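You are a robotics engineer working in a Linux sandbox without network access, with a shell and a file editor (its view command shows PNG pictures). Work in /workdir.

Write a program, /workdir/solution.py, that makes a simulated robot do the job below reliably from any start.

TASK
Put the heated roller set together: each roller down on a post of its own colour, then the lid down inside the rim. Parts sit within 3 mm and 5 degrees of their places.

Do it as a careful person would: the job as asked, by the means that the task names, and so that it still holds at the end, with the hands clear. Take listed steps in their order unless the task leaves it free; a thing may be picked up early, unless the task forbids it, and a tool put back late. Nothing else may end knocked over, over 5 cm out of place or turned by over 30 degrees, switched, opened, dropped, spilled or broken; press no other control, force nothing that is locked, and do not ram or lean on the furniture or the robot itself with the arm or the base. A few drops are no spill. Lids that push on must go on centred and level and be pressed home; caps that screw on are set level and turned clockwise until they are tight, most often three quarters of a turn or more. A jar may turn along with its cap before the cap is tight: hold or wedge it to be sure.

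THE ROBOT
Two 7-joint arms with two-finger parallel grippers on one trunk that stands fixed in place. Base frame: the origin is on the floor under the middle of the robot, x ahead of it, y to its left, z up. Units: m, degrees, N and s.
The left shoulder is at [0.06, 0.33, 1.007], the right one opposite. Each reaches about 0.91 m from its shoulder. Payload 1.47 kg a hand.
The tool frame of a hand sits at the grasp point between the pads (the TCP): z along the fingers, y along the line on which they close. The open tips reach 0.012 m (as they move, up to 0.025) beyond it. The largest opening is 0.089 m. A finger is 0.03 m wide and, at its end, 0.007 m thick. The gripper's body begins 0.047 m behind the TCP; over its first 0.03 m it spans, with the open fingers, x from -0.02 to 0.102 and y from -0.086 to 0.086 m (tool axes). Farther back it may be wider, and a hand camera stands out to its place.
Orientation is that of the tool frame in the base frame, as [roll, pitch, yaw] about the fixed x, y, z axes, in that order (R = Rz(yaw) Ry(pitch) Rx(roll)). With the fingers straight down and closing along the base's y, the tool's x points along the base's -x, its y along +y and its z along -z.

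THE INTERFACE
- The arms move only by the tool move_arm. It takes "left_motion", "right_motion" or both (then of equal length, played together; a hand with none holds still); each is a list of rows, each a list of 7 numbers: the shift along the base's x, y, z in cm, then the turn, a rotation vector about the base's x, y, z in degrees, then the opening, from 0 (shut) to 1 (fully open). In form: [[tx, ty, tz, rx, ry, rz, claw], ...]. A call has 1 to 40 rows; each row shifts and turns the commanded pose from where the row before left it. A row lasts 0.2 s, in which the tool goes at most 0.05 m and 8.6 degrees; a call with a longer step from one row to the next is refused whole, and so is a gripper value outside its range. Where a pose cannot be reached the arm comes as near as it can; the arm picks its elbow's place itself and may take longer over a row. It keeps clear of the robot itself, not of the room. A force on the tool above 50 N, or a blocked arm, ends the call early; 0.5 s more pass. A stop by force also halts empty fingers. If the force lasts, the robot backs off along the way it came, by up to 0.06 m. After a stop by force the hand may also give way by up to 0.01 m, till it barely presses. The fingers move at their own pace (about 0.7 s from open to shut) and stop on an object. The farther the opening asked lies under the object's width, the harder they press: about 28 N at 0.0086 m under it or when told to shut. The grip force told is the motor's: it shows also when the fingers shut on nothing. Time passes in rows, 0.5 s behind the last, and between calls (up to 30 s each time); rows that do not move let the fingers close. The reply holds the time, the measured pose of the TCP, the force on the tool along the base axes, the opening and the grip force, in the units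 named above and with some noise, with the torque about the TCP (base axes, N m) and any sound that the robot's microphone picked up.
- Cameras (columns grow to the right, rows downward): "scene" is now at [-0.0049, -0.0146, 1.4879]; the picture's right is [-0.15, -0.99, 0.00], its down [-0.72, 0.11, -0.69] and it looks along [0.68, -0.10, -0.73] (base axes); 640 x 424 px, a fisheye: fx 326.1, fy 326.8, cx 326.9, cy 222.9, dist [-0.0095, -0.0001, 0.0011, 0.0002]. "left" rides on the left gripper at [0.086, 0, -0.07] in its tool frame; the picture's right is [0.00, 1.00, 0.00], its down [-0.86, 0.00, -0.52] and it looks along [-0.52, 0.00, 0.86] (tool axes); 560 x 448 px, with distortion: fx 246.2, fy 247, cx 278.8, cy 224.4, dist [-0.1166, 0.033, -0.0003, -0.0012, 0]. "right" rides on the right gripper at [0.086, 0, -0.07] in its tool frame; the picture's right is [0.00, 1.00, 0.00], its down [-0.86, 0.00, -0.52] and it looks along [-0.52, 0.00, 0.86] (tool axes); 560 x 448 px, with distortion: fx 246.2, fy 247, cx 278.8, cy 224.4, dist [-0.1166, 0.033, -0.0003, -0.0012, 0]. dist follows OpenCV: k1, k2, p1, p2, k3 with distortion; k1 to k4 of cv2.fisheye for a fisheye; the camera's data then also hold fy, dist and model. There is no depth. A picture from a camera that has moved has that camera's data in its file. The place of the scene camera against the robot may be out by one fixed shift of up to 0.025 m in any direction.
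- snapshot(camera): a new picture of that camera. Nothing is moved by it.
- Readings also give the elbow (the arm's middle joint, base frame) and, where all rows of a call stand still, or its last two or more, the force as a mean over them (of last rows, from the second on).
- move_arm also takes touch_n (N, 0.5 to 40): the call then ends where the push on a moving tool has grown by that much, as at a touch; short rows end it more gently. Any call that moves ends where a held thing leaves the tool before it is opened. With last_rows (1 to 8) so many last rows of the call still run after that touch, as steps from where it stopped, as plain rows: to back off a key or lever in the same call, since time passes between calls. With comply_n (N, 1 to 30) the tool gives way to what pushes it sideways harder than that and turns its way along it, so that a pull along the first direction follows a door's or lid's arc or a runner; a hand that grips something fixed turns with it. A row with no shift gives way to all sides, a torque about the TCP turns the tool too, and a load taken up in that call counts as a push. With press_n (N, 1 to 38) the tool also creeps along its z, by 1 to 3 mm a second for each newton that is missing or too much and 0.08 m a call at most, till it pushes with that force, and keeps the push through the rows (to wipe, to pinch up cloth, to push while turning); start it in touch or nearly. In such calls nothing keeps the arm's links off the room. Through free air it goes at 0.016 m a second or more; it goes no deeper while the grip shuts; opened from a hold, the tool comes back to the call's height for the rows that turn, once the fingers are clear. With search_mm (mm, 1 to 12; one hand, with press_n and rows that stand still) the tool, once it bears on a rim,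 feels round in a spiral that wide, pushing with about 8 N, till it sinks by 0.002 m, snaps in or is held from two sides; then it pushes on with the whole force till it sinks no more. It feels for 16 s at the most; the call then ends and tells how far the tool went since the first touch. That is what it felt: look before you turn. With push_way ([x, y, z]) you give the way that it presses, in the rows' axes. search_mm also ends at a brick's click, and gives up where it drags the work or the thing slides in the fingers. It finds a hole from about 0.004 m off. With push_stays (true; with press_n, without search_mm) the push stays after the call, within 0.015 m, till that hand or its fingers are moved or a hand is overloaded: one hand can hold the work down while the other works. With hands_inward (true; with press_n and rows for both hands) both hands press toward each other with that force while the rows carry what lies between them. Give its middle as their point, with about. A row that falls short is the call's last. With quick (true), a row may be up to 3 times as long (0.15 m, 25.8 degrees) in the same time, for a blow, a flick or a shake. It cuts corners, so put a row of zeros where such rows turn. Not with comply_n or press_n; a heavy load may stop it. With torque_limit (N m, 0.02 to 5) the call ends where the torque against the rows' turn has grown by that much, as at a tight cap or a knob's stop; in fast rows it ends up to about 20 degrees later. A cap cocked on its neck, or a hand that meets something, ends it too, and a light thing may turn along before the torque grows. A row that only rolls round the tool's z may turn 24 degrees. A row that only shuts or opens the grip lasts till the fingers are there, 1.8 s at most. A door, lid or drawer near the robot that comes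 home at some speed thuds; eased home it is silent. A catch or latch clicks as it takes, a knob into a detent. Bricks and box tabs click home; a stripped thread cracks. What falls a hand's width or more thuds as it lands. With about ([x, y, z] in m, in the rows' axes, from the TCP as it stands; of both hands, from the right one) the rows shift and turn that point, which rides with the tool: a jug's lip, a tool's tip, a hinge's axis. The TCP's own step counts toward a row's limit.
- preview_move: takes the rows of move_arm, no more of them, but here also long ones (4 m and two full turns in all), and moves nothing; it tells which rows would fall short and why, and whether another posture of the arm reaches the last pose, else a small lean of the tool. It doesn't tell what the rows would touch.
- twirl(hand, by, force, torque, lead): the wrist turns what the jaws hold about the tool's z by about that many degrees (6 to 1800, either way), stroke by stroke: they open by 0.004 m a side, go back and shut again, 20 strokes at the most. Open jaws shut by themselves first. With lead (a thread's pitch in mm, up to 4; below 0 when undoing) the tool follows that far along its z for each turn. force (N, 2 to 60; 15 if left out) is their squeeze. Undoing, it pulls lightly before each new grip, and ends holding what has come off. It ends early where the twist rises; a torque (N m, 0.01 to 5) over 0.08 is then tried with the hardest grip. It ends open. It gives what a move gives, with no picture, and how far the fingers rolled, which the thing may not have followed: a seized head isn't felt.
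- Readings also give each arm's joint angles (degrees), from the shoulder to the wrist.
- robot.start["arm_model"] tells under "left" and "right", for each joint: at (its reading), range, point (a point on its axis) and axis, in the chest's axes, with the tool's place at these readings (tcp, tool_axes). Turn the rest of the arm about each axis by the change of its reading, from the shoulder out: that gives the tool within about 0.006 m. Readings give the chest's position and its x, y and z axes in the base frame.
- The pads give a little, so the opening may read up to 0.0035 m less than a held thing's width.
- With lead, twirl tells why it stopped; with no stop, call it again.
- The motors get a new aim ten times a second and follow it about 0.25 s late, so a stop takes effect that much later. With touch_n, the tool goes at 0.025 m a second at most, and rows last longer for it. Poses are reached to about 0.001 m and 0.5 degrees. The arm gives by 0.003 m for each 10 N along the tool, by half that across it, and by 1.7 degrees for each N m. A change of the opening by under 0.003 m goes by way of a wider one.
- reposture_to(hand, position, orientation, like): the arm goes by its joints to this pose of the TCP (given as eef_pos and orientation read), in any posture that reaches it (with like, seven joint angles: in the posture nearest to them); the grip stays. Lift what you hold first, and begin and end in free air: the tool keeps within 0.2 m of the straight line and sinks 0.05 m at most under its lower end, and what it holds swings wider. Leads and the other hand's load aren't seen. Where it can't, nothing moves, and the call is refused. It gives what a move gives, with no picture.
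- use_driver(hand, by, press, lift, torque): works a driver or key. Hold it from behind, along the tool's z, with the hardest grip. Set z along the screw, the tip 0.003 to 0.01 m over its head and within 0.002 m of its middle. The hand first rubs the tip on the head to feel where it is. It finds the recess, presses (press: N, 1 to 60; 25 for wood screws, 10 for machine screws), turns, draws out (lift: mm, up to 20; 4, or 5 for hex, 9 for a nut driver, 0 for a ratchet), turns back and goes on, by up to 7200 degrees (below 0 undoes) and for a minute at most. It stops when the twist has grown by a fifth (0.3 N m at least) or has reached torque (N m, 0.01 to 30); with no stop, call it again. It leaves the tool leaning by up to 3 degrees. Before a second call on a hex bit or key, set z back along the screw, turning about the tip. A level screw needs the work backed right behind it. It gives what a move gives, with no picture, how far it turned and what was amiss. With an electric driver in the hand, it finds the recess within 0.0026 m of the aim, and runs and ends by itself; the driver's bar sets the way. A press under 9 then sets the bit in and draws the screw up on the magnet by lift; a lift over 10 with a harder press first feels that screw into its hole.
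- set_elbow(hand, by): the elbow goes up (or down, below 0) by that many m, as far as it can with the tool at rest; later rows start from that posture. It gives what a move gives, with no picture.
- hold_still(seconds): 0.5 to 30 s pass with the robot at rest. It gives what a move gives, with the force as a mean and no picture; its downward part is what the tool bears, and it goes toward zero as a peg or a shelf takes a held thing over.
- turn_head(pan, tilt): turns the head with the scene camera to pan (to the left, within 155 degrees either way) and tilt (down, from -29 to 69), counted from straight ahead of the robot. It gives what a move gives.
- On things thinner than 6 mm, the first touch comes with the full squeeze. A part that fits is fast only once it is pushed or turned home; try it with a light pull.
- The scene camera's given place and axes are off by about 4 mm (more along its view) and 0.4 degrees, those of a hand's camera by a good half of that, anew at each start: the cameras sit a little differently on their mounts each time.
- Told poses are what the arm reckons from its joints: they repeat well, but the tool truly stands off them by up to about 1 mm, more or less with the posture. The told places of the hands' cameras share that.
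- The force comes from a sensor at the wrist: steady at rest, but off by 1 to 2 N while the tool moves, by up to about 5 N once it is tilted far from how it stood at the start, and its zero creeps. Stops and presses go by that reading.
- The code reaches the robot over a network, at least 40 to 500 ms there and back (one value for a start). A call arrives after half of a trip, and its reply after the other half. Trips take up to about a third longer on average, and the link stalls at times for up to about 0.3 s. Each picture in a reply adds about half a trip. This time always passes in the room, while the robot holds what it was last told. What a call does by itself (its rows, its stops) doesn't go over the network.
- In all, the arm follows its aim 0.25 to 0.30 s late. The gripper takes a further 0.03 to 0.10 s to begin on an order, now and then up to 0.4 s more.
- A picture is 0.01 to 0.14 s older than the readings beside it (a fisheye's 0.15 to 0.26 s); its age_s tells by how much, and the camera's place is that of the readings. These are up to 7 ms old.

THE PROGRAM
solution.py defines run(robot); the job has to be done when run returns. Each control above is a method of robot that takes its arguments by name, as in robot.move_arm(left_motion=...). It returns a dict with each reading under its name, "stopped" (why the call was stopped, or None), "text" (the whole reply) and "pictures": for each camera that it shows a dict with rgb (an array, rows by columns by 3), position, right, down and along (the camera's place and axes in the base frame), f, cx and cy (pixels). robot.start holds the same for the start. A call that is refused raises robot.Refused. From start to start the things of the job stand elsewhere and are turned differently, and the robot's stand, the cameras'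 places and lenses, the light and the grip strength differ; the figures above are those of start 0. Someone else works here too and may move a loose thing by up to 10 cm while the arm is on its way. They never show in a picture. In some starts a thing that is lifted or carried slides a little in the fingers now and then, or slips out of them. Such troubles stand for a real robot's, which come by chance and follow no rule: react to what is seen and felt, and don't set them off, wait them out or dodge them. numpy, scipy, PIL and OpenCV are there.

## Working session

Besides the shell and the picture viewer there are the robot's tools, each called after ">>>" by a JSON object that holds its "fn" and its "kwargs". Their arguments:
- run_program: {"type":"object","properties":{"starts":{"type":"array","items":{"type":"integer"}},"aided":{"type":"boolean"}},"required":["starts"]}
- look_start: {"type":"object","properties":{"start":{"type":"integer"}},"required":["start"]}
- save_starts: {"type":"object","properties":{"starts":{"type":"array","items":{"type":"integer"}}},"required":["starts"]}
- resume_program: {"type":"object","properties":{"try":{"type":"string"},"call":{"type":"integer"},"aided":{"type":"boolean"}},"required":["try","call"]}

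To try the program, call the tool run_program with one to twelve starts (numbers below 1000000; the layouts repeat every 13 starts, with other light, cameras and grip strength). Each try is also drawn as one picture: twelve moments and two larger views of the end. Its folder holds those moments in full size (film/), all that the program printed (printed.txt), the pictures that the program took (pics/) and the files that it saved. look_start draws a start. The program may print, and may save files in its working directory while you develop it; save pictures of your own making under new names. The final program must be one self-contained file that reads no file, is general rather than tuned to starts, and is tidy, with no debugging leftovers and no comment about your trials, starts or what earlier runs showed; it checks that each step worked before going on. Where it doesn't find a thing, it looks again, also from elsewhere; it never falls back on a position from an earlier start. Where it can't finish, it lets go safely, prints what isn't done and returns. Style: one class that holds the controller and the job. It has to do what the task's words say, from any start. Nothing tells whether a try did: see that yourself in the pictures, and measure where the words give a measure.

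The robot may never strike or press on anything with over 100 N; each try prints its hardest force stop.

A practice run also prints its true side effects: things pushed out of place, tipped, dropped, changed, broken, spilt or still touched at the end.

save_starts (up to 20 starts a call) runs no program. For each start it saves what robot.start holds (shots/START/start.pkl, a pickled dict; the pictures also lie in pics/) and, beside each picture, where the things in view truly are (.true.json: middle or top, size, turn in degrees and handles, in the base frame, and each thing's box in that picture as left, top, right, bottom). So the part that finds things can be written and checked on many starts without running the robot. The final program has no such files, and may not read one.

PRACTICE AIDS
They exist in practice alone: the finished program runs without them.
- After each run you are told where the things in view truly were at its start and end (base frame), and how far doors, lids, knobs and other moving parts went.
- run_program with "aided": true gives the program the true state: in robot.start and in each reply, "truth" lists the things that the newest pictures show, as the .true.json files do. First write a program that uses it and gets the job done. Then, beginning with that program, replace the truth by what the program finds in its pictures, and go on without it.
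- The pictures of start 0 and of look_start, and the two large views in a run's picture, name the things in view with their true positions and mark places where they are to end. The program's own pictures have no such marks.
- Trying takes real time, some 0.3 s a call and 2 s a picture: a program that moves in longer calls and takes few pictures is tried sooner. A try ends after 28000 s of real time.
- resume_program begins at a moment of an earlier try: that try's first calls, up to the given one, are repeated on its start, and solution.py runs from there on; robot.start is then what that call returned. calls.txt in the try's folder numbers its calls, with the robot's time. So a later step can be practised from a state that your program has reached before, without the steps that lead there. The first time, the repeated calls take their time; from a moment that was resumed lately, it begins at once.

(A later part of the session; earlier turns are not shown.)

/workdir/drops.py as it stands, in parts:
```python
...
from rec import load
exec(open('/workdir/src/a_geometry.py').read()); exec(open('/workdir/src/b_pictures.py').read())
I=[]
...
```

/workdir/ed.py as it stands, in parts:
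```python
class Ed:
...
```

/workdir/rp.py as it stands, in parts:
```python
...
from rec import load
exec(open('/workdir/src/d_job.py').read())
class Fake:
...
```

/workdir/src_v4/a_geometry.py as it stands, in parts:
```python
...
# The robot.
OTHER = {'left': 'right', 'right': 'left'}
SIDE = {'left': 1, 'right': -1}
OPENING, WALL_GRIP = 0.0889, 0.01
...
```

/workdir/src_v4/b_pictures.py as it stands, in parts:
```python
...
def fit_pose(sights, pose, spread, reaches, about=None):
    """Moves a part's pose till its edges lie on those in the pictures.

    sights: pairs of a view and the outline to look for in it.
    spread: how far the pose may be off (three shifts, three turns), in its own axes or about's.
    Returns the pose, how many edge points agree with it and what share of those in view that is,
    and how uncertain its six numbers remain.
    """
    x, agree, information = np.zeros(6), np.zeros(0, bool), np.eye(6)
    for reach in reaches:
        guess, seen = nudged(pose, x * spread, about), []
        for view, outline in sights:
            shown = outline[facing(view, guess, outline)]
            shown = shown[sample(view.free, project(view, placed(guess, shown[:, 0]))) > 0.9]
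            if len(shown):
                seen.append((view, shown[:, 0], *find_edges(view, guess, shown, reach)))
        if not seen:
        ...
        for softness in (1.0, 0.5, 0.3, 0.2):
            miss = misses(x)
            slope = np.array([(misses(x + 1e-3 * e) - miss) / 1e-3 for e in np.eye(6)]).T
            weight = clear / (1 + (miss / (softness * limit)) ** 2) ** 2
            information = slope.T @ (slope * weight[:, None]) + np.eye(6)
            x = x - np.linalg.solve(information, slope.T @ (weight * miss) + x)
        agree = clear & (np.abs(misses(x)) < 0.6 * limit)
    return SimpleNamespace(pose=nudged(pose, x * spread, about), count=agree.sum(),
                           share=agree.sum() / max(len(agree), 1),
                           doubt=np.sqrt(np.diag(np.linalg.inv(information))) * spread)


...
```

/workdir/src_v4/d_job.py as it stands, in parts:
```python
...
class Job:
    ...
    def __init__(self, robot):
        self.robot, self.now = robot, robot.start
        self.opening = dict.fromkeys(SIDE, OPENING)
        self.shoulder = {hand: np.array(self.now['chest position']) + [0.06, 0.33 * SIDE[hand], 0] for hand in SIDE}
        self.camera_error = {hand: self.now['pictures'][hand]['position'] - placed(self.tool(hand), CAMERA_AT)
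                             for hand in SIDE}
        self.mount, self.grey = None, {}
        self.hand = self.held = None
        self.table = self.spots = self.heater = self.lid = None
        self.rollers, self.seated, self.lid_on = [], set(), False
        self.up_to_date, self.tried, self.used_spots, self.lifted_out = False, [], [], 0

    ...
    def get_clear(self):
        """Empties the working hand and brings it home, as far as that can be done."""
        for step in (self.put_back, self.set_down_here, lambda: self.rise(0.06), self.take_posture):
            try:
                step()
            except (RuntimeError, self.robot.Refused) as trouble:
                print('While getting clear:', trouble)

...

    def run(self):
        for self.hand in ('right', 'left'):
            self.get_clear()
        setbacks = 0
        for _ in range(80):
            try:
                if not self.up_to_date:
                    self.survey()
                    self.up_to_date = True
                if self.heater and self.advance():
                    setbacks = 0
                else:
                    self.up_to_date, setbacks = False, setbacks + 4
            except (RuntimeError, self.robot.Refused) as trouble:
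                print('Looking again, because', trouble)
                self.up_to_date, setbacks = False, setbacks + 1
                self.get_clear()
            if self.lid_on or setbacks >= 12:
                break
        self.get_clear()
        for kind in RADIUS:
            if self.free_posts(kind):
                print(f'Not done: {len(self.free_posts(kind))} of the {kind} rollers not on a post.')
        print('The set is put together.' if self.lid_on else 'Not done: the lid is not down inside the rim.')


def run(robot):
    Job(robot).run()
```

View /workdir/m.png

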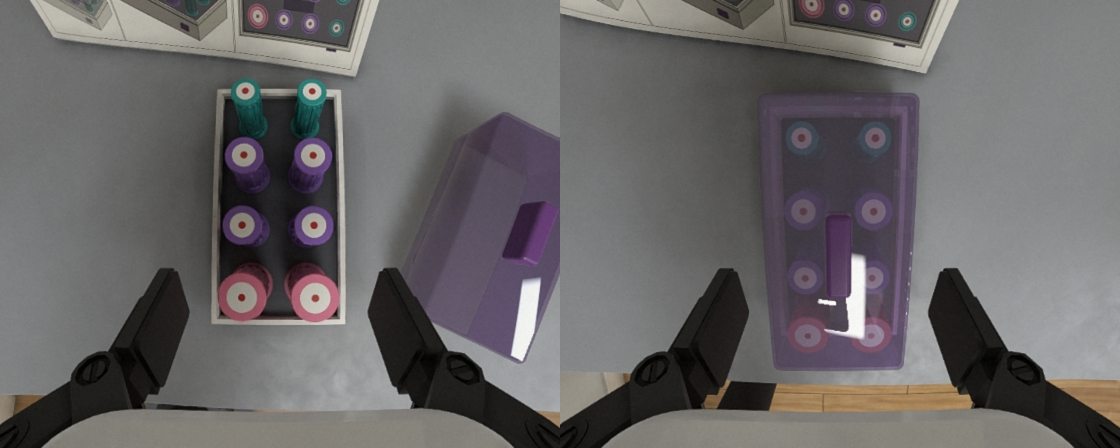

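```bash
cd /workdir; cp solution.py solution_v4_12of12.py; cat > e1.py <<'EOF'
from ed import Ed
rep=Ed('a_geometry.py')
rep("""OTHER = {'left': 'right', 'right': 'left'}
""","")
rep=Ed('b_pictures.py')
rep("""    Returns the pose, how many edge points agree with it and what share of those in view that is,
    and how uncertain its six numbers remain.
""","""    Returns the pose, how many edge points agree with it and what share of those in view that is.
""")
rep("x, agree, information = np.zeros(6), np.zeros(0, bool), np.eye(6)","x, agree = np.zeros(6), np.zeros(0, bool)")
rep("""                           share=agree.sum() / max(len(agree), 1),
                           doubt=np.sqrt(np.diag(np.linalg.inv(information))) * spread)
""","""                           share=agree.sum() / max(len(agree), 1))
""")
rep=Ed('d_job.py')
rep("""        self.robot, self.now = robot, robot.start
""","""        self.robot, self.now = robot, robot.start
        self.troubles = RuntimeError, ValueError, robot.Refused
""")
rep("""            except (RuntimeError, self.robot.Refused) as trouble:
                print('While getting clear:', trouble)""","""            except self.troubles as trouble:
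                print('While getting clear:', trouble)""")
rep("""            except (RuntimeError, self.robot.Refused) as trouble:
                print('Looking again, because', trouble)""","""            except self.troubles as trouble:
                print('Looking again, because', trouble)""")
rep("""    def run(self):
""","""    def run(self):
        \"\"\"Takes part after part; after any trouble it gets clear and looks the table over again.\"\"\"
""")
EOF
python e1.py; python build.py; diff solution_v4_12of12.py solution.py; awk 'length>120' solution.py | wc -l; grep -n -E "^\s*#" solution.py; grep -n -i -E "start|trial|earlier|\brun(s)?\b" solution.py; grep -n -E "^(import|from|class) " solution.py
```

```text
1529 lines
41d40
< OTHER = {'left': 'right', 'right': 'left'}
434,435c433
<     Returns the pose, how many edge points agree with it and what share of those in view that is,
<     and how uncertain its six numbers remain.
---
>     Returns the pose, how many edge points agree with it and what share of those in view that is.
437c435
<     x, agree, information = np.zeros(6), np.zeros(0, bool), np.eye(6)
---
>     x, agree = np.zeros(6), np.zeros(0, bool)
462,463c460
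<                            share=agree.sum() / max(len(agree), 1),
<                            doubt=np.sqrt(np.diag(np.linalg.inv(information))) * spread)
---
>                            share=agree.sum() / max(len(agree), 1))
732a730
>         self.troubles = RuntimeError, ValueError, robot.Refused
1478c1476
<             except (RuntimeError, self.robot.Refused) as trouble:
---
>             except self.troubles as trouble:
1502a1501
>         """Takes part after part; after any trouble it gets clear and looks the table over again."""
1515c1514
<             except (RuntimeError, self.robot.Refused) as trouble:
---
>             except self.troubles as trouble:
0
16:# The parts. The rollers are listed in the order of the leaflet.
30:# The area that is searched, and how far a fit may move a part that lies flat or anyhow.
34:# Colours as (log red/green, log blue/green) against grey, and as weights on red, green and blue.
40:# The robot.
50:# Where the hands look from, as x, y, height over the table, heading and tilt: two rounds.
60:# ---------------------------------------------------------------- geometry
204:# ---------------------------------------------------------------- models of the parts
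205:# An outline lists edge points. Each has a place, a direction, colour weights under which its left
206:# is the lighter side, a face that must look towards the camera and one that must look away.
279:# ---------------------------------------------------------------- pictures
555:# ---------------------------------------------------------------- finding the parts
718:# ---------------------------------------------------------------- the robot and its job
741:    # ------------------------------------------------------------ moving
849:    # ------------------------------------------------------------ looking
1068:    # ------------------------------------------------------------ what is known
1125:    # ------------------------------------------------------------ planning
1330:    # ------------------------------------------------------------ the steps
447:            trial = nudged(pose, change * spread, about)
448:            return np.concatenate([((project(view, placed(trial, points)) - found) * outward).sum(1)
537:    starts = np.array([at_height(group[0].centre, z) for group in groups])
541:        centres = starts + 0.001 * np.c_[shifts.reshape(-1, 2), np.full(len(groups), x[0])]
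729:        self.robot, self.now = robot, robot.start
1500:    def run(self):
1527:def run(robot):
1528:    Job(robot).run()
6:from itertools import product
7:from types import SimpleNamespace
9:import cv2
10:import numpy as np
11:from scipy.optimize import least_squares
12:from scipy.spatial.transform import Rotation
725:class Job:
```

>>> {"fn": "run_program", "kwargs": {"starts": [1001,1002,1003,1004,1005,1006,1007,1008,1009,1010,1011,1012]}}

```text
start 1001: the program ran to its end; ended at 669 s after 260 calls; force stops 0; side effects: none; picture: runs/023_start1001/film.png
truly, at the start (base frame, m): roller heater middle [0.715, -0.224, 0.785], turned -78.0 degrees; large roller middle [0.729, -0.021, 0.771], turned -5.0 degrees; large roller middle [0.737, 0.184, 0.771], turned -75.0 degrees; medium roller middle [0.536, 0.121, 0.771], turned 137.0 degrees; medium roller middle [0.559, -0.066, 0.771], turned 157.0 degrees; medium roller middle [0.655, 0.168, 0.771], turned 79.0 degrees; medium roller middle [0.61, 0.037, 0.771], turned 63.0 degrees; small roller middle [0.885, 0.068, 0.771], turned -153.0 degrees; small roller middle [0.615, -0.411, 0.771], turned -160.0 degrees; heater lid middle [0.674, -0.545, 0.789], turned 21.0 degrees
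truly, at the end (base frame, m): roller heater middle [0.715, -0.224, 0.785], turned -78.0 degrees; large roller middle [0.728, -0.135, 0.813], turned -13.0 degrees; large roller middle [0.673, -0.147, 0.813], turned -60.0 degrees; medium roller middle [0.751, -0.245, 0.813], turned 104.0 degrees; medium roller middle [0.695, -0.256, 0.813], turned 135.0 degrees; medium roller middle [0.739, -0.191, 0.813], turned 44.0 degrees; medium roller middle [0.684, -0.201, 0.813], turned -28.0 degrees; small roller middle [0.762, -0.3, 0.813], turned 165.0 degrees; small roller middle [0.707, -0.312, 0.813], turned -152.0 degrees; heater lid middle [0.718, -0.223, 0.831], turned -78.0 degrees
Looking again, because the medium roller slipped out of the fingers
The set is put together.

start 1002: the program ran to its end; ended at 315 s after 164 calls; force stops 0; side effects: none; picture: runs/023_start1002/film.png
truly, at the start (base frame, m): roller heater middle [0.706, -0.196, 0.785], turned -83.0 degrees; large roller middle [0.645, 0.059, 0.771], turned -129.0 degrees; large roller middle [0.566, -0.124, 0.771], turned -90.0 degrees; medium roller middle [0.547, 0.006, 0.771], turned -1.0 degrees; medium roller middle [0.771, 0.073, 0.771], turned -15.0 degrees; medium roller middle [0.643, -0.007, 0.771], turned 143.0 degrees; medium roller middle [0.62, 0.141, 0.771], turned -53.0 degrees; small roller middle [0.525, 0.083, 0.771], turned -151.0 degrees; small roller middle [0.538, -0.321, 0.771], turned -95.0 degrees; heater lid middle [0.652, -0.488, 0.789], turned 171.0 degrees
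truly, at the end (base frame, m): roller heater middle [0.706, -0.196, 0.785], turned -83.0 degrees; large roller middle [0.727, -0.109, 0.813], turned -167.0 degrees; large roller middle [0.672, -0.116, 0.813], turned -85.0 degrees; medium roller middle [0.734, -0.164, 0.813], turned -31.0 degrees; medium roller middle [0.678, -0.172, 0.813], turned -52.0 degrees; medium roller middle [0.74, -0.22, 0.813], turned 120.0 degrees; medium roller middle [0.685, -0.226, 0.813], turned -84.0 degrees; small roller middle [0.691, -0.282, 0.813], turned 171.0 degrees; small roller middle [0.747, -0.275, 0.813], turned -87.0 degrees; heater lid middle [0.71, -0.195, 0.831], turned -83.0 degrees
The set is put together.

start 1003: the program ran to its end; ended at 351 s after 182 calls; force stops 0; side effects: none; picture: runs/023_start1003/film.png
truly, at the start (base frame, m): roller heater middle [0.654, -0.25, 0.785], turned 70.0 degrees; large roller middle [0.819, -0.103, 0.771], turned -93.0 degrees; large roller middle [0.738, 0.216, 0.771], turned 33.0 degrees; medium roller middle [0.7, -0.01, 0.771], turned -75.0 degrees; medium roller middle [0.636, -0.052, 0.771], turned 137.0 degrees; medium roller middle [0.675, 0.205, 0.771], turned -91.0 degrees; medium roller middle [0.722, 0.053, 0.771], turned 27.0 degrees; small roller middle [0.839, -0.189, 0.771], turned -143.0 degrees; small roller middle [0.736, 0.119, 0.771], turned -18.0 degrees; heater lid middle [0.732, -0.551, 0.789], turned 11.0 degrees
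truly, at the end (base frame, m): roller heater middle [0.654, -0.25, 0.785], turned 70.0 degrees; large roller middle [0.65, -0.337, 0.813], turned -122.0 degrees; large roller middle [0.597, -0.319, 0.813], turned -29.0 degrees; medium roller middle [0.616, -0.266, 0.813], turned -60.0 degrees; medium roller middle [0.635, -0.213, 0.813], turned 121.0 degrees; medium roller middle [0.669, -0.284, 0.813], turned -154.0 degrees; medium roller middle [0.688, -0.232, 0.813], turned 4.0 degrees; small roller middle [0.707, -0.18, 0.813], turned -158.0 degrees; small roller middle [0.654, -0.16, 0.813], turned -41.0 degrees; heater lid middle [0.652, -0.248, 0.831], turned 70.0 degrees
The set is put together.

start 1004: the program ran to its end; ended at 359 s after 161 calls; force stops 0; side effects: none; picture: runs/023_start1004/film.png
truly, at the start (base frame, m): roller heater middle [0.715, -0.361, 0.785], turned 163.0 degrees; large roller middle [0.563, 0.072, 0.771], turned 155.0 degrees; large roller middle [0.791, -0.042, 0.771], turned 74.0 degrees; medium roller middle [0.527, -0.309, 0.771], turned 150.0 degrees; medium roller middle [0.675, -0.213, 0.771], turned 10.0 degrees; medium roller middle [0.635, -0.02, 0.771], turned -3.0 degrees; medium roller middle [0.538, -0.073, 0.771], turned 175.0 degrees; small roller middle [0.675, 0.068, 0.771], turned 90.0 degrees; small roller middle [0.558, -0.178, 0.771], turned -101.0 degrees; heater lid middle [0.663, -0.628, 0.789], turned 41.0 degrees
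truly, at the end (base frame, m): roller heater middle [0.715, -0.361, 0.785], turned 163.0 degrees; large roller middle [0.787, -0.416, 0.813], turned 110.0 degrees; large roller middle [0.804, -0.361, 0.813], turned 104.0 degrees; medium roller middle [0.733, -0.399, 0.813], turned 135.0 degrees; medium roller middle [0.68, -0.382, 0.813], turned -12.0 degrees; medium roller middle [0.697, -0.328, 0.813], turned -34.0 degrees; medium roller middle [0.75, -0.345, 0.813], turned 145.0 degrees; small roller middle [0.626, -0.365, 0.813], turned 60.0 degrees; small roller middle [0.643, -0.311, 0.813], turned -115.0 degrees; heater lid middle [0.715, -0.364, 0.831], turned -17.0 degrees
The set is put together.

start 1005: the program ran to its end; ended at 341 s after 163 calls; force stops 0; side effects: none; picture: runs/023_start1005/film.png
truly, at the start (base frame, m): roller heater middle [0.682, -0.2, 0.785], turned -90.0 degrees; large roller middle [0.553, -0.3, 0.771], turned -43.0 degrees; large roller middle [0.7, 0.148, 0.771], turned 138.0 degrees; medium roller middle [0.632, 0.105, 0.771], turned 114.0 degrees; medium roller middle [0.573, -0.115, 0.771], turned 100.0 degrees; medium roller middle [0.818, -0.037, 0.771], turned -32.0 degrees; medium roller middle [0.692, 0.013, 0.771], turned -42.0 degrees; small roller middle [0.816, -0.115, 0.771], turned -137.0 degrees; small roller middle [0.578, 0.032, 0.771], turned -29.0 degrees; heater lid middle [0.614, -0.484, 0.789], turned 84.0 degrees
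truly, at the end (base frame, m): roller heater middle [0.682, -0.2, 0.785], turned -90.0 degrees; large roller middle [0.657, -0.116, 0.813], turned -22.0 degrees; large roller middle [0.713, -0.117, 0.813], turned 115.0 degrees; medium roller middle [0.713, -0.228, 0.813], turned 82.0 degrees; medium roller middle [0.657, -0.173, 0.813], turned 145.0 degrees; medium roller middle [0.713, -0.172, 0.813], turned -47.0 degrees; medium roller middle [0.657, -0.228, 0.813], turned -64.0 degrees; small roller middle [0.713, -0.284, 0.813], turned -160.0 degrees; small roller middle [0.657, -0.284, 0.813], turned -59.0 degrees; heater lid middle [0.685, -0.2, 0.831], turned -90.0 degrees
The set is put together.

start 1006: the program ran to its end; ended at 372 s after 163 calls; force stops 0; side effects: none; picture: runs/023_start1006/film.png
truly, at the start (base frame, m): roller heater middle [0.678, -0.205, 0.785], turned -4.0 degrees; large roller middle [0.785, -0.037, 0.771], turned -132.0 degrees; large roller middle [0.575, 0.066, 0.771], turned 143.0 degrees; medium roller middle [0.544, 0.138, 0.771], turned 170.0 degrees; medium roller middle [0.689, 0.193, 0.771], turned -111.0 degrees; medium roller middle [0.719, -0.051, 0.771], turned 23.0 degrees; medium roller middle [0.582, 0.003, 0.771], turned 20.0 degrees; small roller middle [0.723, 0.131, 0.771], turned -81.0 degrees; small roller middle [0.571, -0.051, 0.771], turned 74.0 degrees; heater lid middle [0.651, -0.45, 0.789], turned -135.0 degrees
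truly, at the end (base frame, m): roller heater middle [0.679, -0.205, 0.785], turned -4.0 degrees; large roller middle [0.593, -0.224, 0.813], turned -79.0 degrees; large roller middle [0.597, -0.168, 0.813], turned 98.0 degrees; medium roller middle [0.705, -0.232, 0.813], turned 132.0 degrees; medium roller middle [0.709, -0.176, 0.813], turned -156.0 degrees; medium roller middle [0.653, -0.172, 0.813], turned 16.0 degrees; medium roller middle [0.649, -0.228, 0.813], turned -24.0 degrees; small roller middle [0.765, -0.18, 0.813], turned -104.0 degrees; small roller middle [0.761, -0.236, 0.813], turned 51.0 degrees; heater lid middle [0.679, -0.203, 0.831], turned 176.0 degrees
The set is put together.

start 1007: the program ran to its end; ended at 383 s after 170 calls; force stops 0; side effects: none; picture: runs/023_start1007/film.png
truly, at the start (base frame, m): roller heater middle [0.69, -0.189, 0.785], turned -14.0 degrees; large roller middle [0.765, -0.035, 0.771], turned 83.0 degrees; large roller middle [0.624, 0.042, 0.771], turned 144.0 degrees; medium roller middle [0.696, -0.037, 0.771], turned -62.0 degrees; medium roller middle [0.538, 0.052, 0.771], turned 127.0 degrees; medium roller middle [0.728, 0.155, 0.771], turned 17.0 degrees; medium roller middle [0.785, 0.03, 0.771], turned 83.0 degrees; small roller middle [0.517, 0.212, 0.771], turned 129.0 degrees; small roller middle [0.545, 0.136, 0.771], turned 115.0 degrees; heater lid middle [0.676, -0.468, 0.789], turned -72.0 degrees
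truly, at the end (base frame, m): roller heater middle [0.69, -0.189, 0.785], turned -14.0 degrees; large roller middle [0.603, -0.193, 0.813], turned 120.0 degrees; large roller middle [0.617, -0.139, 0.813], turned 136.0 degrees; medium roller middle [0.658, -0.207, 0.813], turned -77.0 degrees; medium roller middle [0.726, -0.166, 0.813], turned 105.0 degrees; medium roller middle [0.671, -0.153, 0.813], turned 17.0 degrees; medium roller middle [0.712, -0.221, 0.813], turned 38.0 degrees; small roller middle [0.78, -0.181, 0.813], turned 82.0 degrees; small roller middle [0.766, -0.234, 0.813], turned 78.0 degrees; heater lid middle [0.692, -0.187, 0.831], turned -14.0 degrees
The set is put together.

start 1008: the program ran to its end; ended at 297 s after 159 calls; force stops 0; side effects: none; picture: runs/023_start1008/film.png
truly, at the start (base frame, m): roller heater middle [0.728, -0.312, 0.785], turned 1.0 degrees; large roller middle [0.534, -0.243, 0.771], turned 29.0 degrees; large roller middle [0.661, -0.054, 0.771], turned -132.0 degrees; medium roller middle [0.741, -0.13, 0.771], turned 21.0 degrees; medium roller middle [0.532, 0.004, 0.771], turned -152.0 degrees; medium roller middle [0.64, 0.013, 0.771], turned -77.0 degrees; medium roller middle [0.566, -0.135, 0.771], turned -114.0 degrees; small roller middle [0.728, -0.192, 0.771], turned 88.0 degrees; small roller middle [0.704, 0.114, 0.771], turned -66.0 degrees; heater lid middle [0.701, -0.547, 0.789], turned 156.0 degrees
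truly, at the end (base frame, m): roller heater middle [0.728, -0.312, 0.785], turned 1.0 degrees; large roller middle [0.645, -0.34, 0.813], turned 21.0 degrees; large roller middle [0.643, -0.284, 0.813], turned -117.0 degrees; medium roller middle [0.7, -0.282, 0.813], turned -16.0 degrees; medium roller middle [0.755, -0.281, 0.813], turned 170.0 degrees; medium roller middle [0.756, -0.338, 0.813], turned -107.0 degrees; medium roller middle [0.701, -0.338, 0.813], turned -136.0 degrees; small roller middle [0.812, -0.28, 0.813], turned 125.0 degrees; heater lid middle [0.728, -0.31, 0.831], turned -179.0 degrees
The set is put together.

start 1009: the program ran to its end; ended at 328 s after 169 calls; force stops 0; side effects: none; picture: runs/023_start1009/film.png
truly, at the start (base frame, m): roller heater middle [0.619, -0.067, 0.785], turned 7.0 degrees; large roller middle [0.751, 0.16, 0.771], turned 140.0 degrees; large roller middle [0.735, 0.316, 0.771], turned -63.0 degrees; medium roller middle [0.617, 0.203, 0.771], turned 166.0 degrees; medium roller middle [0.603, -0.215, 0.771], turned -176.0 degrees; medium roller middle [0.832, -0.005, 0.771], turned -121.0 degrees; medium roller middle [0.62, 0.127, 0.771], turned -170.0 degrees; small roller middle [0.542, 0.255, 0.771], turned 30.0 degrees; small roller middle [0.851, -0.137, 0.771], turned 9.0 degrees; heater lid middle [0.708, -0.393, 0.789], turned -66.0 degrees
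truly, at the end (base frame, m): roller heater middle [0.619, -0.067, 0.785], turned 7.0 degrees; large roller middle [0.533, -0.047, 0.813], turned 80.0 degrees; large roller middle [0.539, -0.102, 0.813], turned -93.0 degrees; medium roller middle [0.651, -0.088, 0.813], turned 129.0 degrees; medium roller middle [0.643, -0.033, 0.813], turned -161.0 degrees; medium roller middle [0.595, -0.095, 0.813], turned -135.0 degrees; medium roller middle [0.588, -0.04, 0.813], turned -162.0 degrees; small roller middle [0.706, -0.081, 0.813], turned 1.0 degrees; small roller middle [0.699, -0.026, 0.813], turned 16.0 degrees; heater lid middle [0.62, -0.064, 0.831], turned 7.0 degrees
The set is put together.

start 1010: the program ran to its end; ended at 363 s after 170 calls; force stops 0; side effects: none; picture: runs/023_start1010/film.png
truly, at the start (base frame, m): roller heater middle [0.67, -0.192, 0.785], turned 177.0 degrees; large roller middle [0.668, -0.048, 0.771], turned 104.0 degrees; large roller middle [0.652, 0.043, 0.771], turned -114.0 degrees; medium roller middle [0.688, 0.229, 0.771], turned 48.0 degrees; medium roller middle [0.74, 0.151, 0.771], turned 164.0 degrees; medium roller middle [0.752, 0.079, 0.771], turned -7.0 degrees; medium roller middle [0.594, 0.147, 0.771], turned 160.0 degrees; small roller middle [0.565, -0.019, 0.771], turned -51.0 degrees; small roller middle [0.807, -0.058, 0.771], turned 169.0 degrees; heater lid middle [0.64, -0.392, 0.789], turned -157.0 degrees
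truly, at the end (base frame, m): roller heater middle [0.67, -0.192, 0.785], turned 177.0 degrees; large roller middle [0.752, -0.227, 0.813], turned 148.0 degrees; large roller middle [0.755, -0.171, 0.813], turned -128.0 degrees; medium roller middle [0.696, -0.225, 0.813], turned 3.0 degrees; medium roller middle [0.64, -0.221, 0.813], turned 119.0 degrees; medium roller middle [0.699, -0.168, 0.813], turned -23.0 degrees; medium roller middle [0.644, -0.166, 0.813], turned 130.0 degrees; small roller middle [0.588, -0.162, 0.813], turned -65.0 degrees; small roller middle [0.585, -0.218, 0.813], turned 161.0 degrees; heater lid middle [0.67, -0.195, 0.831], turned 177.0 degrees
The set is put together.

start 1011: the program ran to its end; ended at 332 s after 176 calls; force stops 0; side effects: none; picture: runs/023_start1011/film.png
truly, at the start (base frame, m): roller heater middle [0.712, -0.32, 0.785], turned 176.0 degrees; large roller middle [0.714, 0.082, 0.771], turned -164.0 degrees; large roller middle [0.619, -0.129, 0.771], turned -70.0 degrees; medium roller middle [0.826, -0.11, 0.771], turned 81.0 degrees; medium roller middle [0.723, -0.084, 0.771], turned -40.0 degrees; medium roller middle [0.543, -0.099, 0.771], turned -85.0 degrees; medium roller middle [0.897, 0.124, 0.771], turned 27.0 degrees; small roller middle [0.62, -0.024, 0.771], turned 146.0 degrees; small roller middle [0.533, 0.045, 0.771], turned -86.0 degrees; heater lid middle [0.636, -0.58, 0.789], turned 105.0 degrees
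truly, at the end (base frame, m): roller heater middle [0.712, -0.32, 0.785], turned 176.0 degrees; large roller middle [0.794, -0.355, 0.813], turned 166.0 degrees; large roller middle [0.798, -0.3, 0.813], turned -32.0 degrees; medium roller middle [0.742, -0.296, 0.813], turned 68.0 degrees; medium roller middle [0.683, -0.348, 0.813], turned -63.0 degrees; medium roller middle [0.739, -0.352, 0.813], turned -107.0 degrees; medium roller middle [0.687, -0.292, 0.813], turned -18.0 degrees; small roller middle [0.631, -0.288, 0.813], turned 124.0 degrees; small roller middle [0.626, -0.344, 0.813], turned -123.0 degrees; heater lid middle [0.713, -0.322, 0.831], turned 176.0 degrees
The set is put together.

start 1012: the program ran to its end; ended at 406 s after 181 calls; force stops 0; side effects: none; picture: runs/023_start1012/film.png
truly, at the start (base frame, m): roller heater middle [0.732, -0.15, 0.785], turned -90.0 degrees; large roller middle [0.696, 0.077, 0.771], turned -178.0 degrees; large roller middle [0.694, 0.015, 0.771], turned -34.0 degrees; medium roller middle [0.886, -0.086, 0.771], turned -152.0 degrees; medium roller middle [0.624, -0.109, 0.771], turned 32.0 degrees; medium roller middle [0.837, 0.026, 0.771], turned -72.0 degrees; medium roller middle [0.634, 0.105, 0.771], turned 30.0 degrees; small roller middle [0.605, 0.019, 0.771], turned 148.0 degrees; small roller middle [0.599, -0.191, 0.771], turned -82.0 degrees; heater lid middle [0.706, -0.435, 0.789], turned -101.0 degrees
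truly, at the end (base frame, m): roller heater middle [0.732, -0.15, 0.785], turned -90.0 degrees; large roller middle [0.762, -0.066, 0.813], turned -179.0 degrees; large roller middle [0.707, -0.066, 0.813], turned -79.0 degrees; medium roller middle [0.762, -0.178, 0.813], turned -176.0 degrees; medium roller middle [0.707, -0.122, 0.813], turned 85.0 degrees; medium roller middle [0.763, -0.123, 0.813], turned -64.0 degrees; medium roller middle [0.707, -0.178, 0.813], turned 6.0 degrees; small roller middle [0.707, -0.234, 0.813], turned 125.0 degrees; small roller middle [0.763, -0.234, 0.813], turned -90.0 degrees; heater lid middle [0.734, -0.15, 0.831], turned -90.0 degrees
The set is put together.
```

```bash
cd /workdir; cmp solution.py runs/023_start1012/solution.py && echo "solution.py is the tried file"; cat > chk.py <<'EOF'
import numpy as np, glob, cv2
# end positions as told after the run (mm): heater yaw, large x2, medium x4, small x2, lid xy, lid yaw
E={1001:(-78,[728,-135,673,-147,751,-245,695,-256,739,-191,684,-201,762,-300,707,-312],(718,-223),-78),
1002:(-83,[727,-109,672,-116,734,-164,678,-172,740,-220,685,-226,691,-282,747,-275],(710,-195),-83),
1003:(70,[650,-337,597,-319,616,-266,635,-213,669,-284,688,-232,707,-180,654,-160],(652,-248),70),
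1004:(163,[787,-416,804,-361,733,-399,680,-382,697,-328,750,-345,626,-365,643,-311],(715,-364),-17),
1005:(-90,[657,-116,713,-117,713,-228,657,-173,713,-172,657,-228,713,-284,657,-284],(685,-200),-90),
1006:(-4,[593,-224,597,-168,705,-232,709,-176,653,-172,649,-228,765,-180,761,-236],(679,-203),176),
1007:(-14,[603,-193,617,-139,658,-207,726,-166,671,-153,712,-221,780,-181,766,-234],(692,-187),-14),
1008:(1,[645,-340,643,-284,700,-282,755,-281,756,-338,701,-338,812,-280],(728,-310),-179),
1009:(7,[533,-47,539,-102,651,-88,643,-33,595,-95,588,-40,706,-81,699,-26],(620,-64),7),
1010:(177,[752,-227,755,-171,696,-225,640,-221,699,-168,644,-166,588,-162,585,-218],(670,-195),177),
1011:(176,[794,-355,798,-300,742,-296,683,-348,739,-352,687,-292,631,-288,626,-344],(713,-322),176),
1012:(-90,[762,-66,707,-66,762,-178,707,-122,763,-123,707,-178,707,-234,763,-234],(734,-150),-90)}
H={1001:(715,-224),1002:(706,-196),1003:(654,-250),1004:(715,-361),1005:(682,-200),1006:(679,-205),1007:(690,-189),1008:(728,-312),1009:(619,-67),1010:(670,-192),1011:(712,-320),1012:(732,-150)}
own=[[-84]]*2+[[-28,28]]*4+[[84]]*2
for s,(yaw,r,lid,ly) in E.items():
    a=np.radians(yaw); R=np.array([[np.cos(a),-np.sin(a)],[np.sin(a),np.cos(a)]])
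    c=np.array(H[s])+R@[0,2.8]   # the told middle lies about 3 mm beside the rim's centre
    q=(np.reshape(r,(-1,2))-c)@R
    e=[min(np.hypot(p[0]-u,p[1]-v) for u in own[i] for v in(-28,28)) for i,p in enumerate(q)]
    print(s,len(q),'rollers, worst %.1f mm'%max(e),'| lid %.1f mm'%np.linalg.norm(lid-c),(ly-yaw+90)%180-90,'deg')
I=[]
for s in E:
    im=cv2.imread(sorted(glob.glob(f'runs/023_start{s}/pics/*_[rl]*t.png'))[-1])[:400,80:480].copy()
    cv2.putText(im,str(s),(4,18),0,0.6,(0,255,255),2); I.append(im)
cv2.imwrite('m.png',np.vstack([np.hstack(I[i:i+4]) for i in(0,4,8)]))
EOF
python chk.py
```

```text
solution.py is the tried file
1001 8 rollers, worst 1.3 mm | lid 0.5 mm 0 deg
1002 8 rollers, worst 1.3 mm | lid 1.4 mm 0 deg
1003 8 rollers, worst 1.3 mm | lid 1.2 mm 0 deg
1004 8 rollers, worst 1.7 mm | lid 0.9 mm 0 deg
1005 8 rollers, worst 1.0 mm | lid 0.2 mm 0 deg
1006 8 rollers, worst 0.5 mm | lid 0.8 mm 0 deg
1007 8 rollers, worst 1.9 mm | lid 1.5 mm 0 deg
1008 7 rollers, worst 1.4 mm | lid 0.8 mm 0 deg
1009 8 rollers, worst 1.3 mm | lid 1.4 mm 0 deg
1010 8 rollers, worst 0.9 mm | lid 0.3 mm 0 deg
1011 8 rollers, worst 1.6 mm | lid 1.4 mm 0 deg
1012 8 rollers, worst 1.0 mm | lid 0.8 mm 0 deg
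```

View /workdir/m.png

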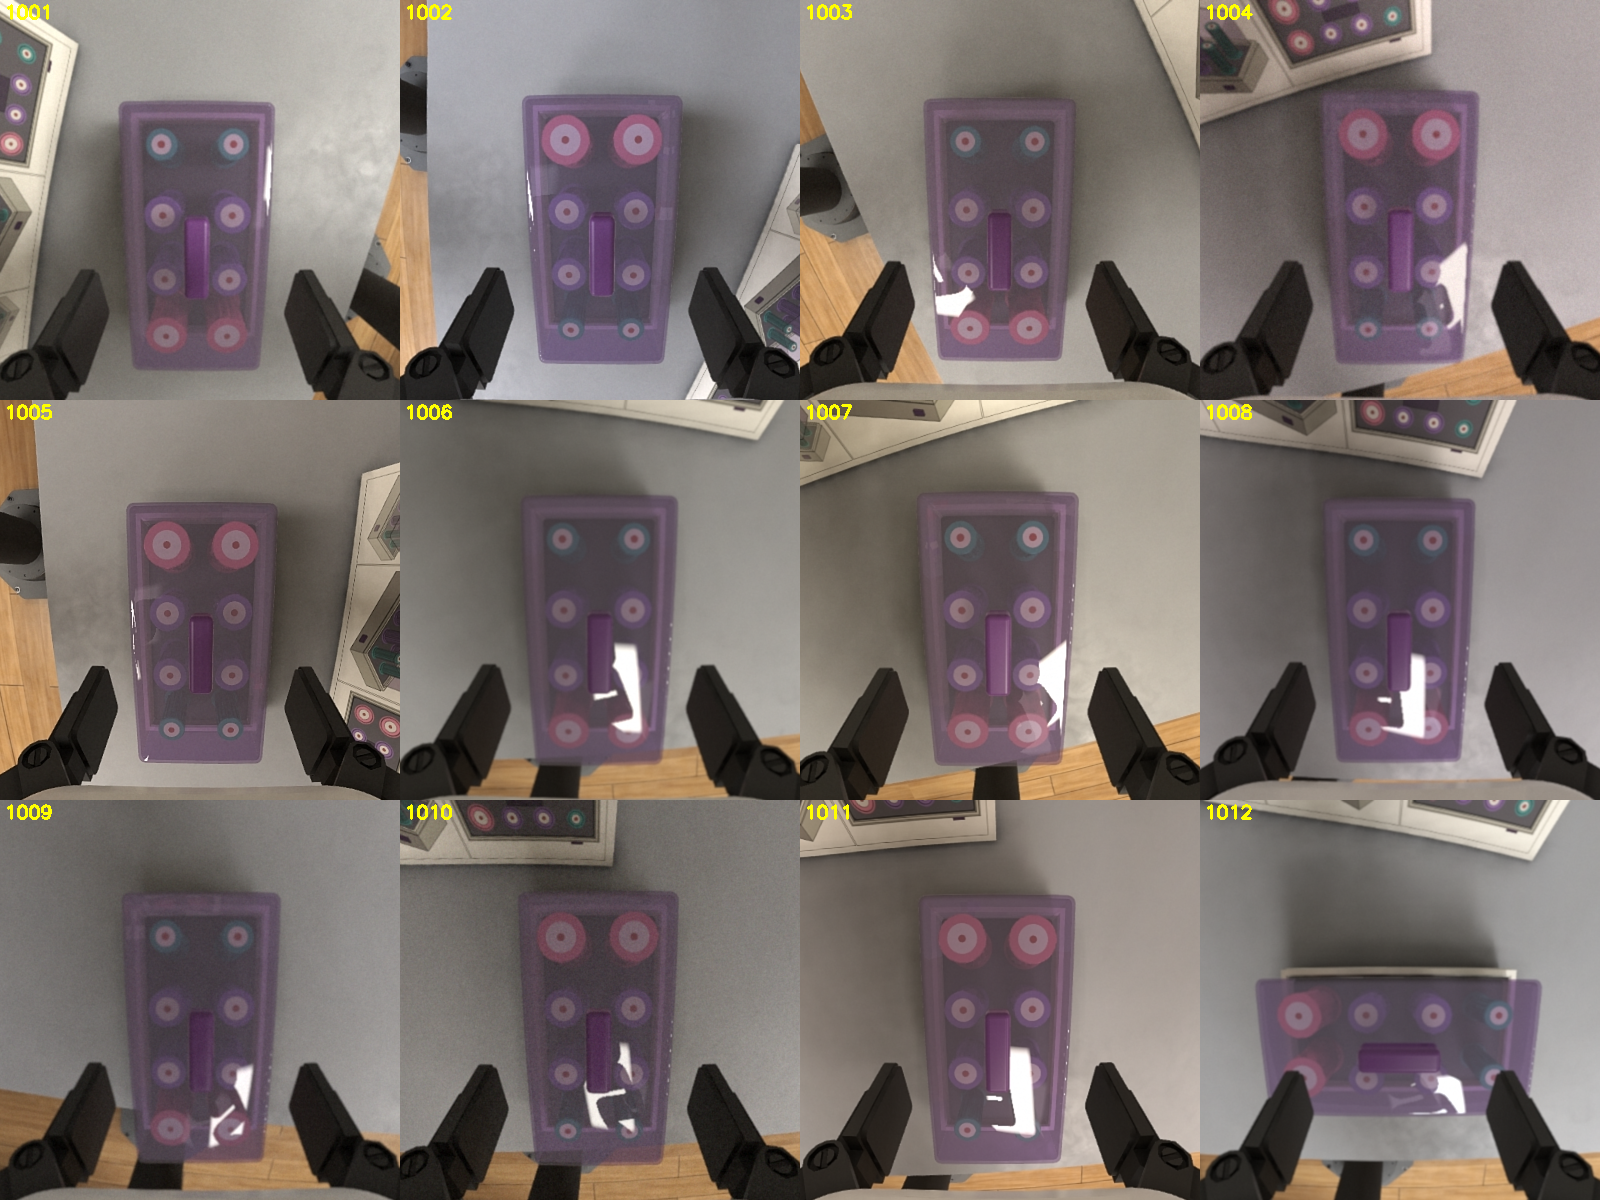

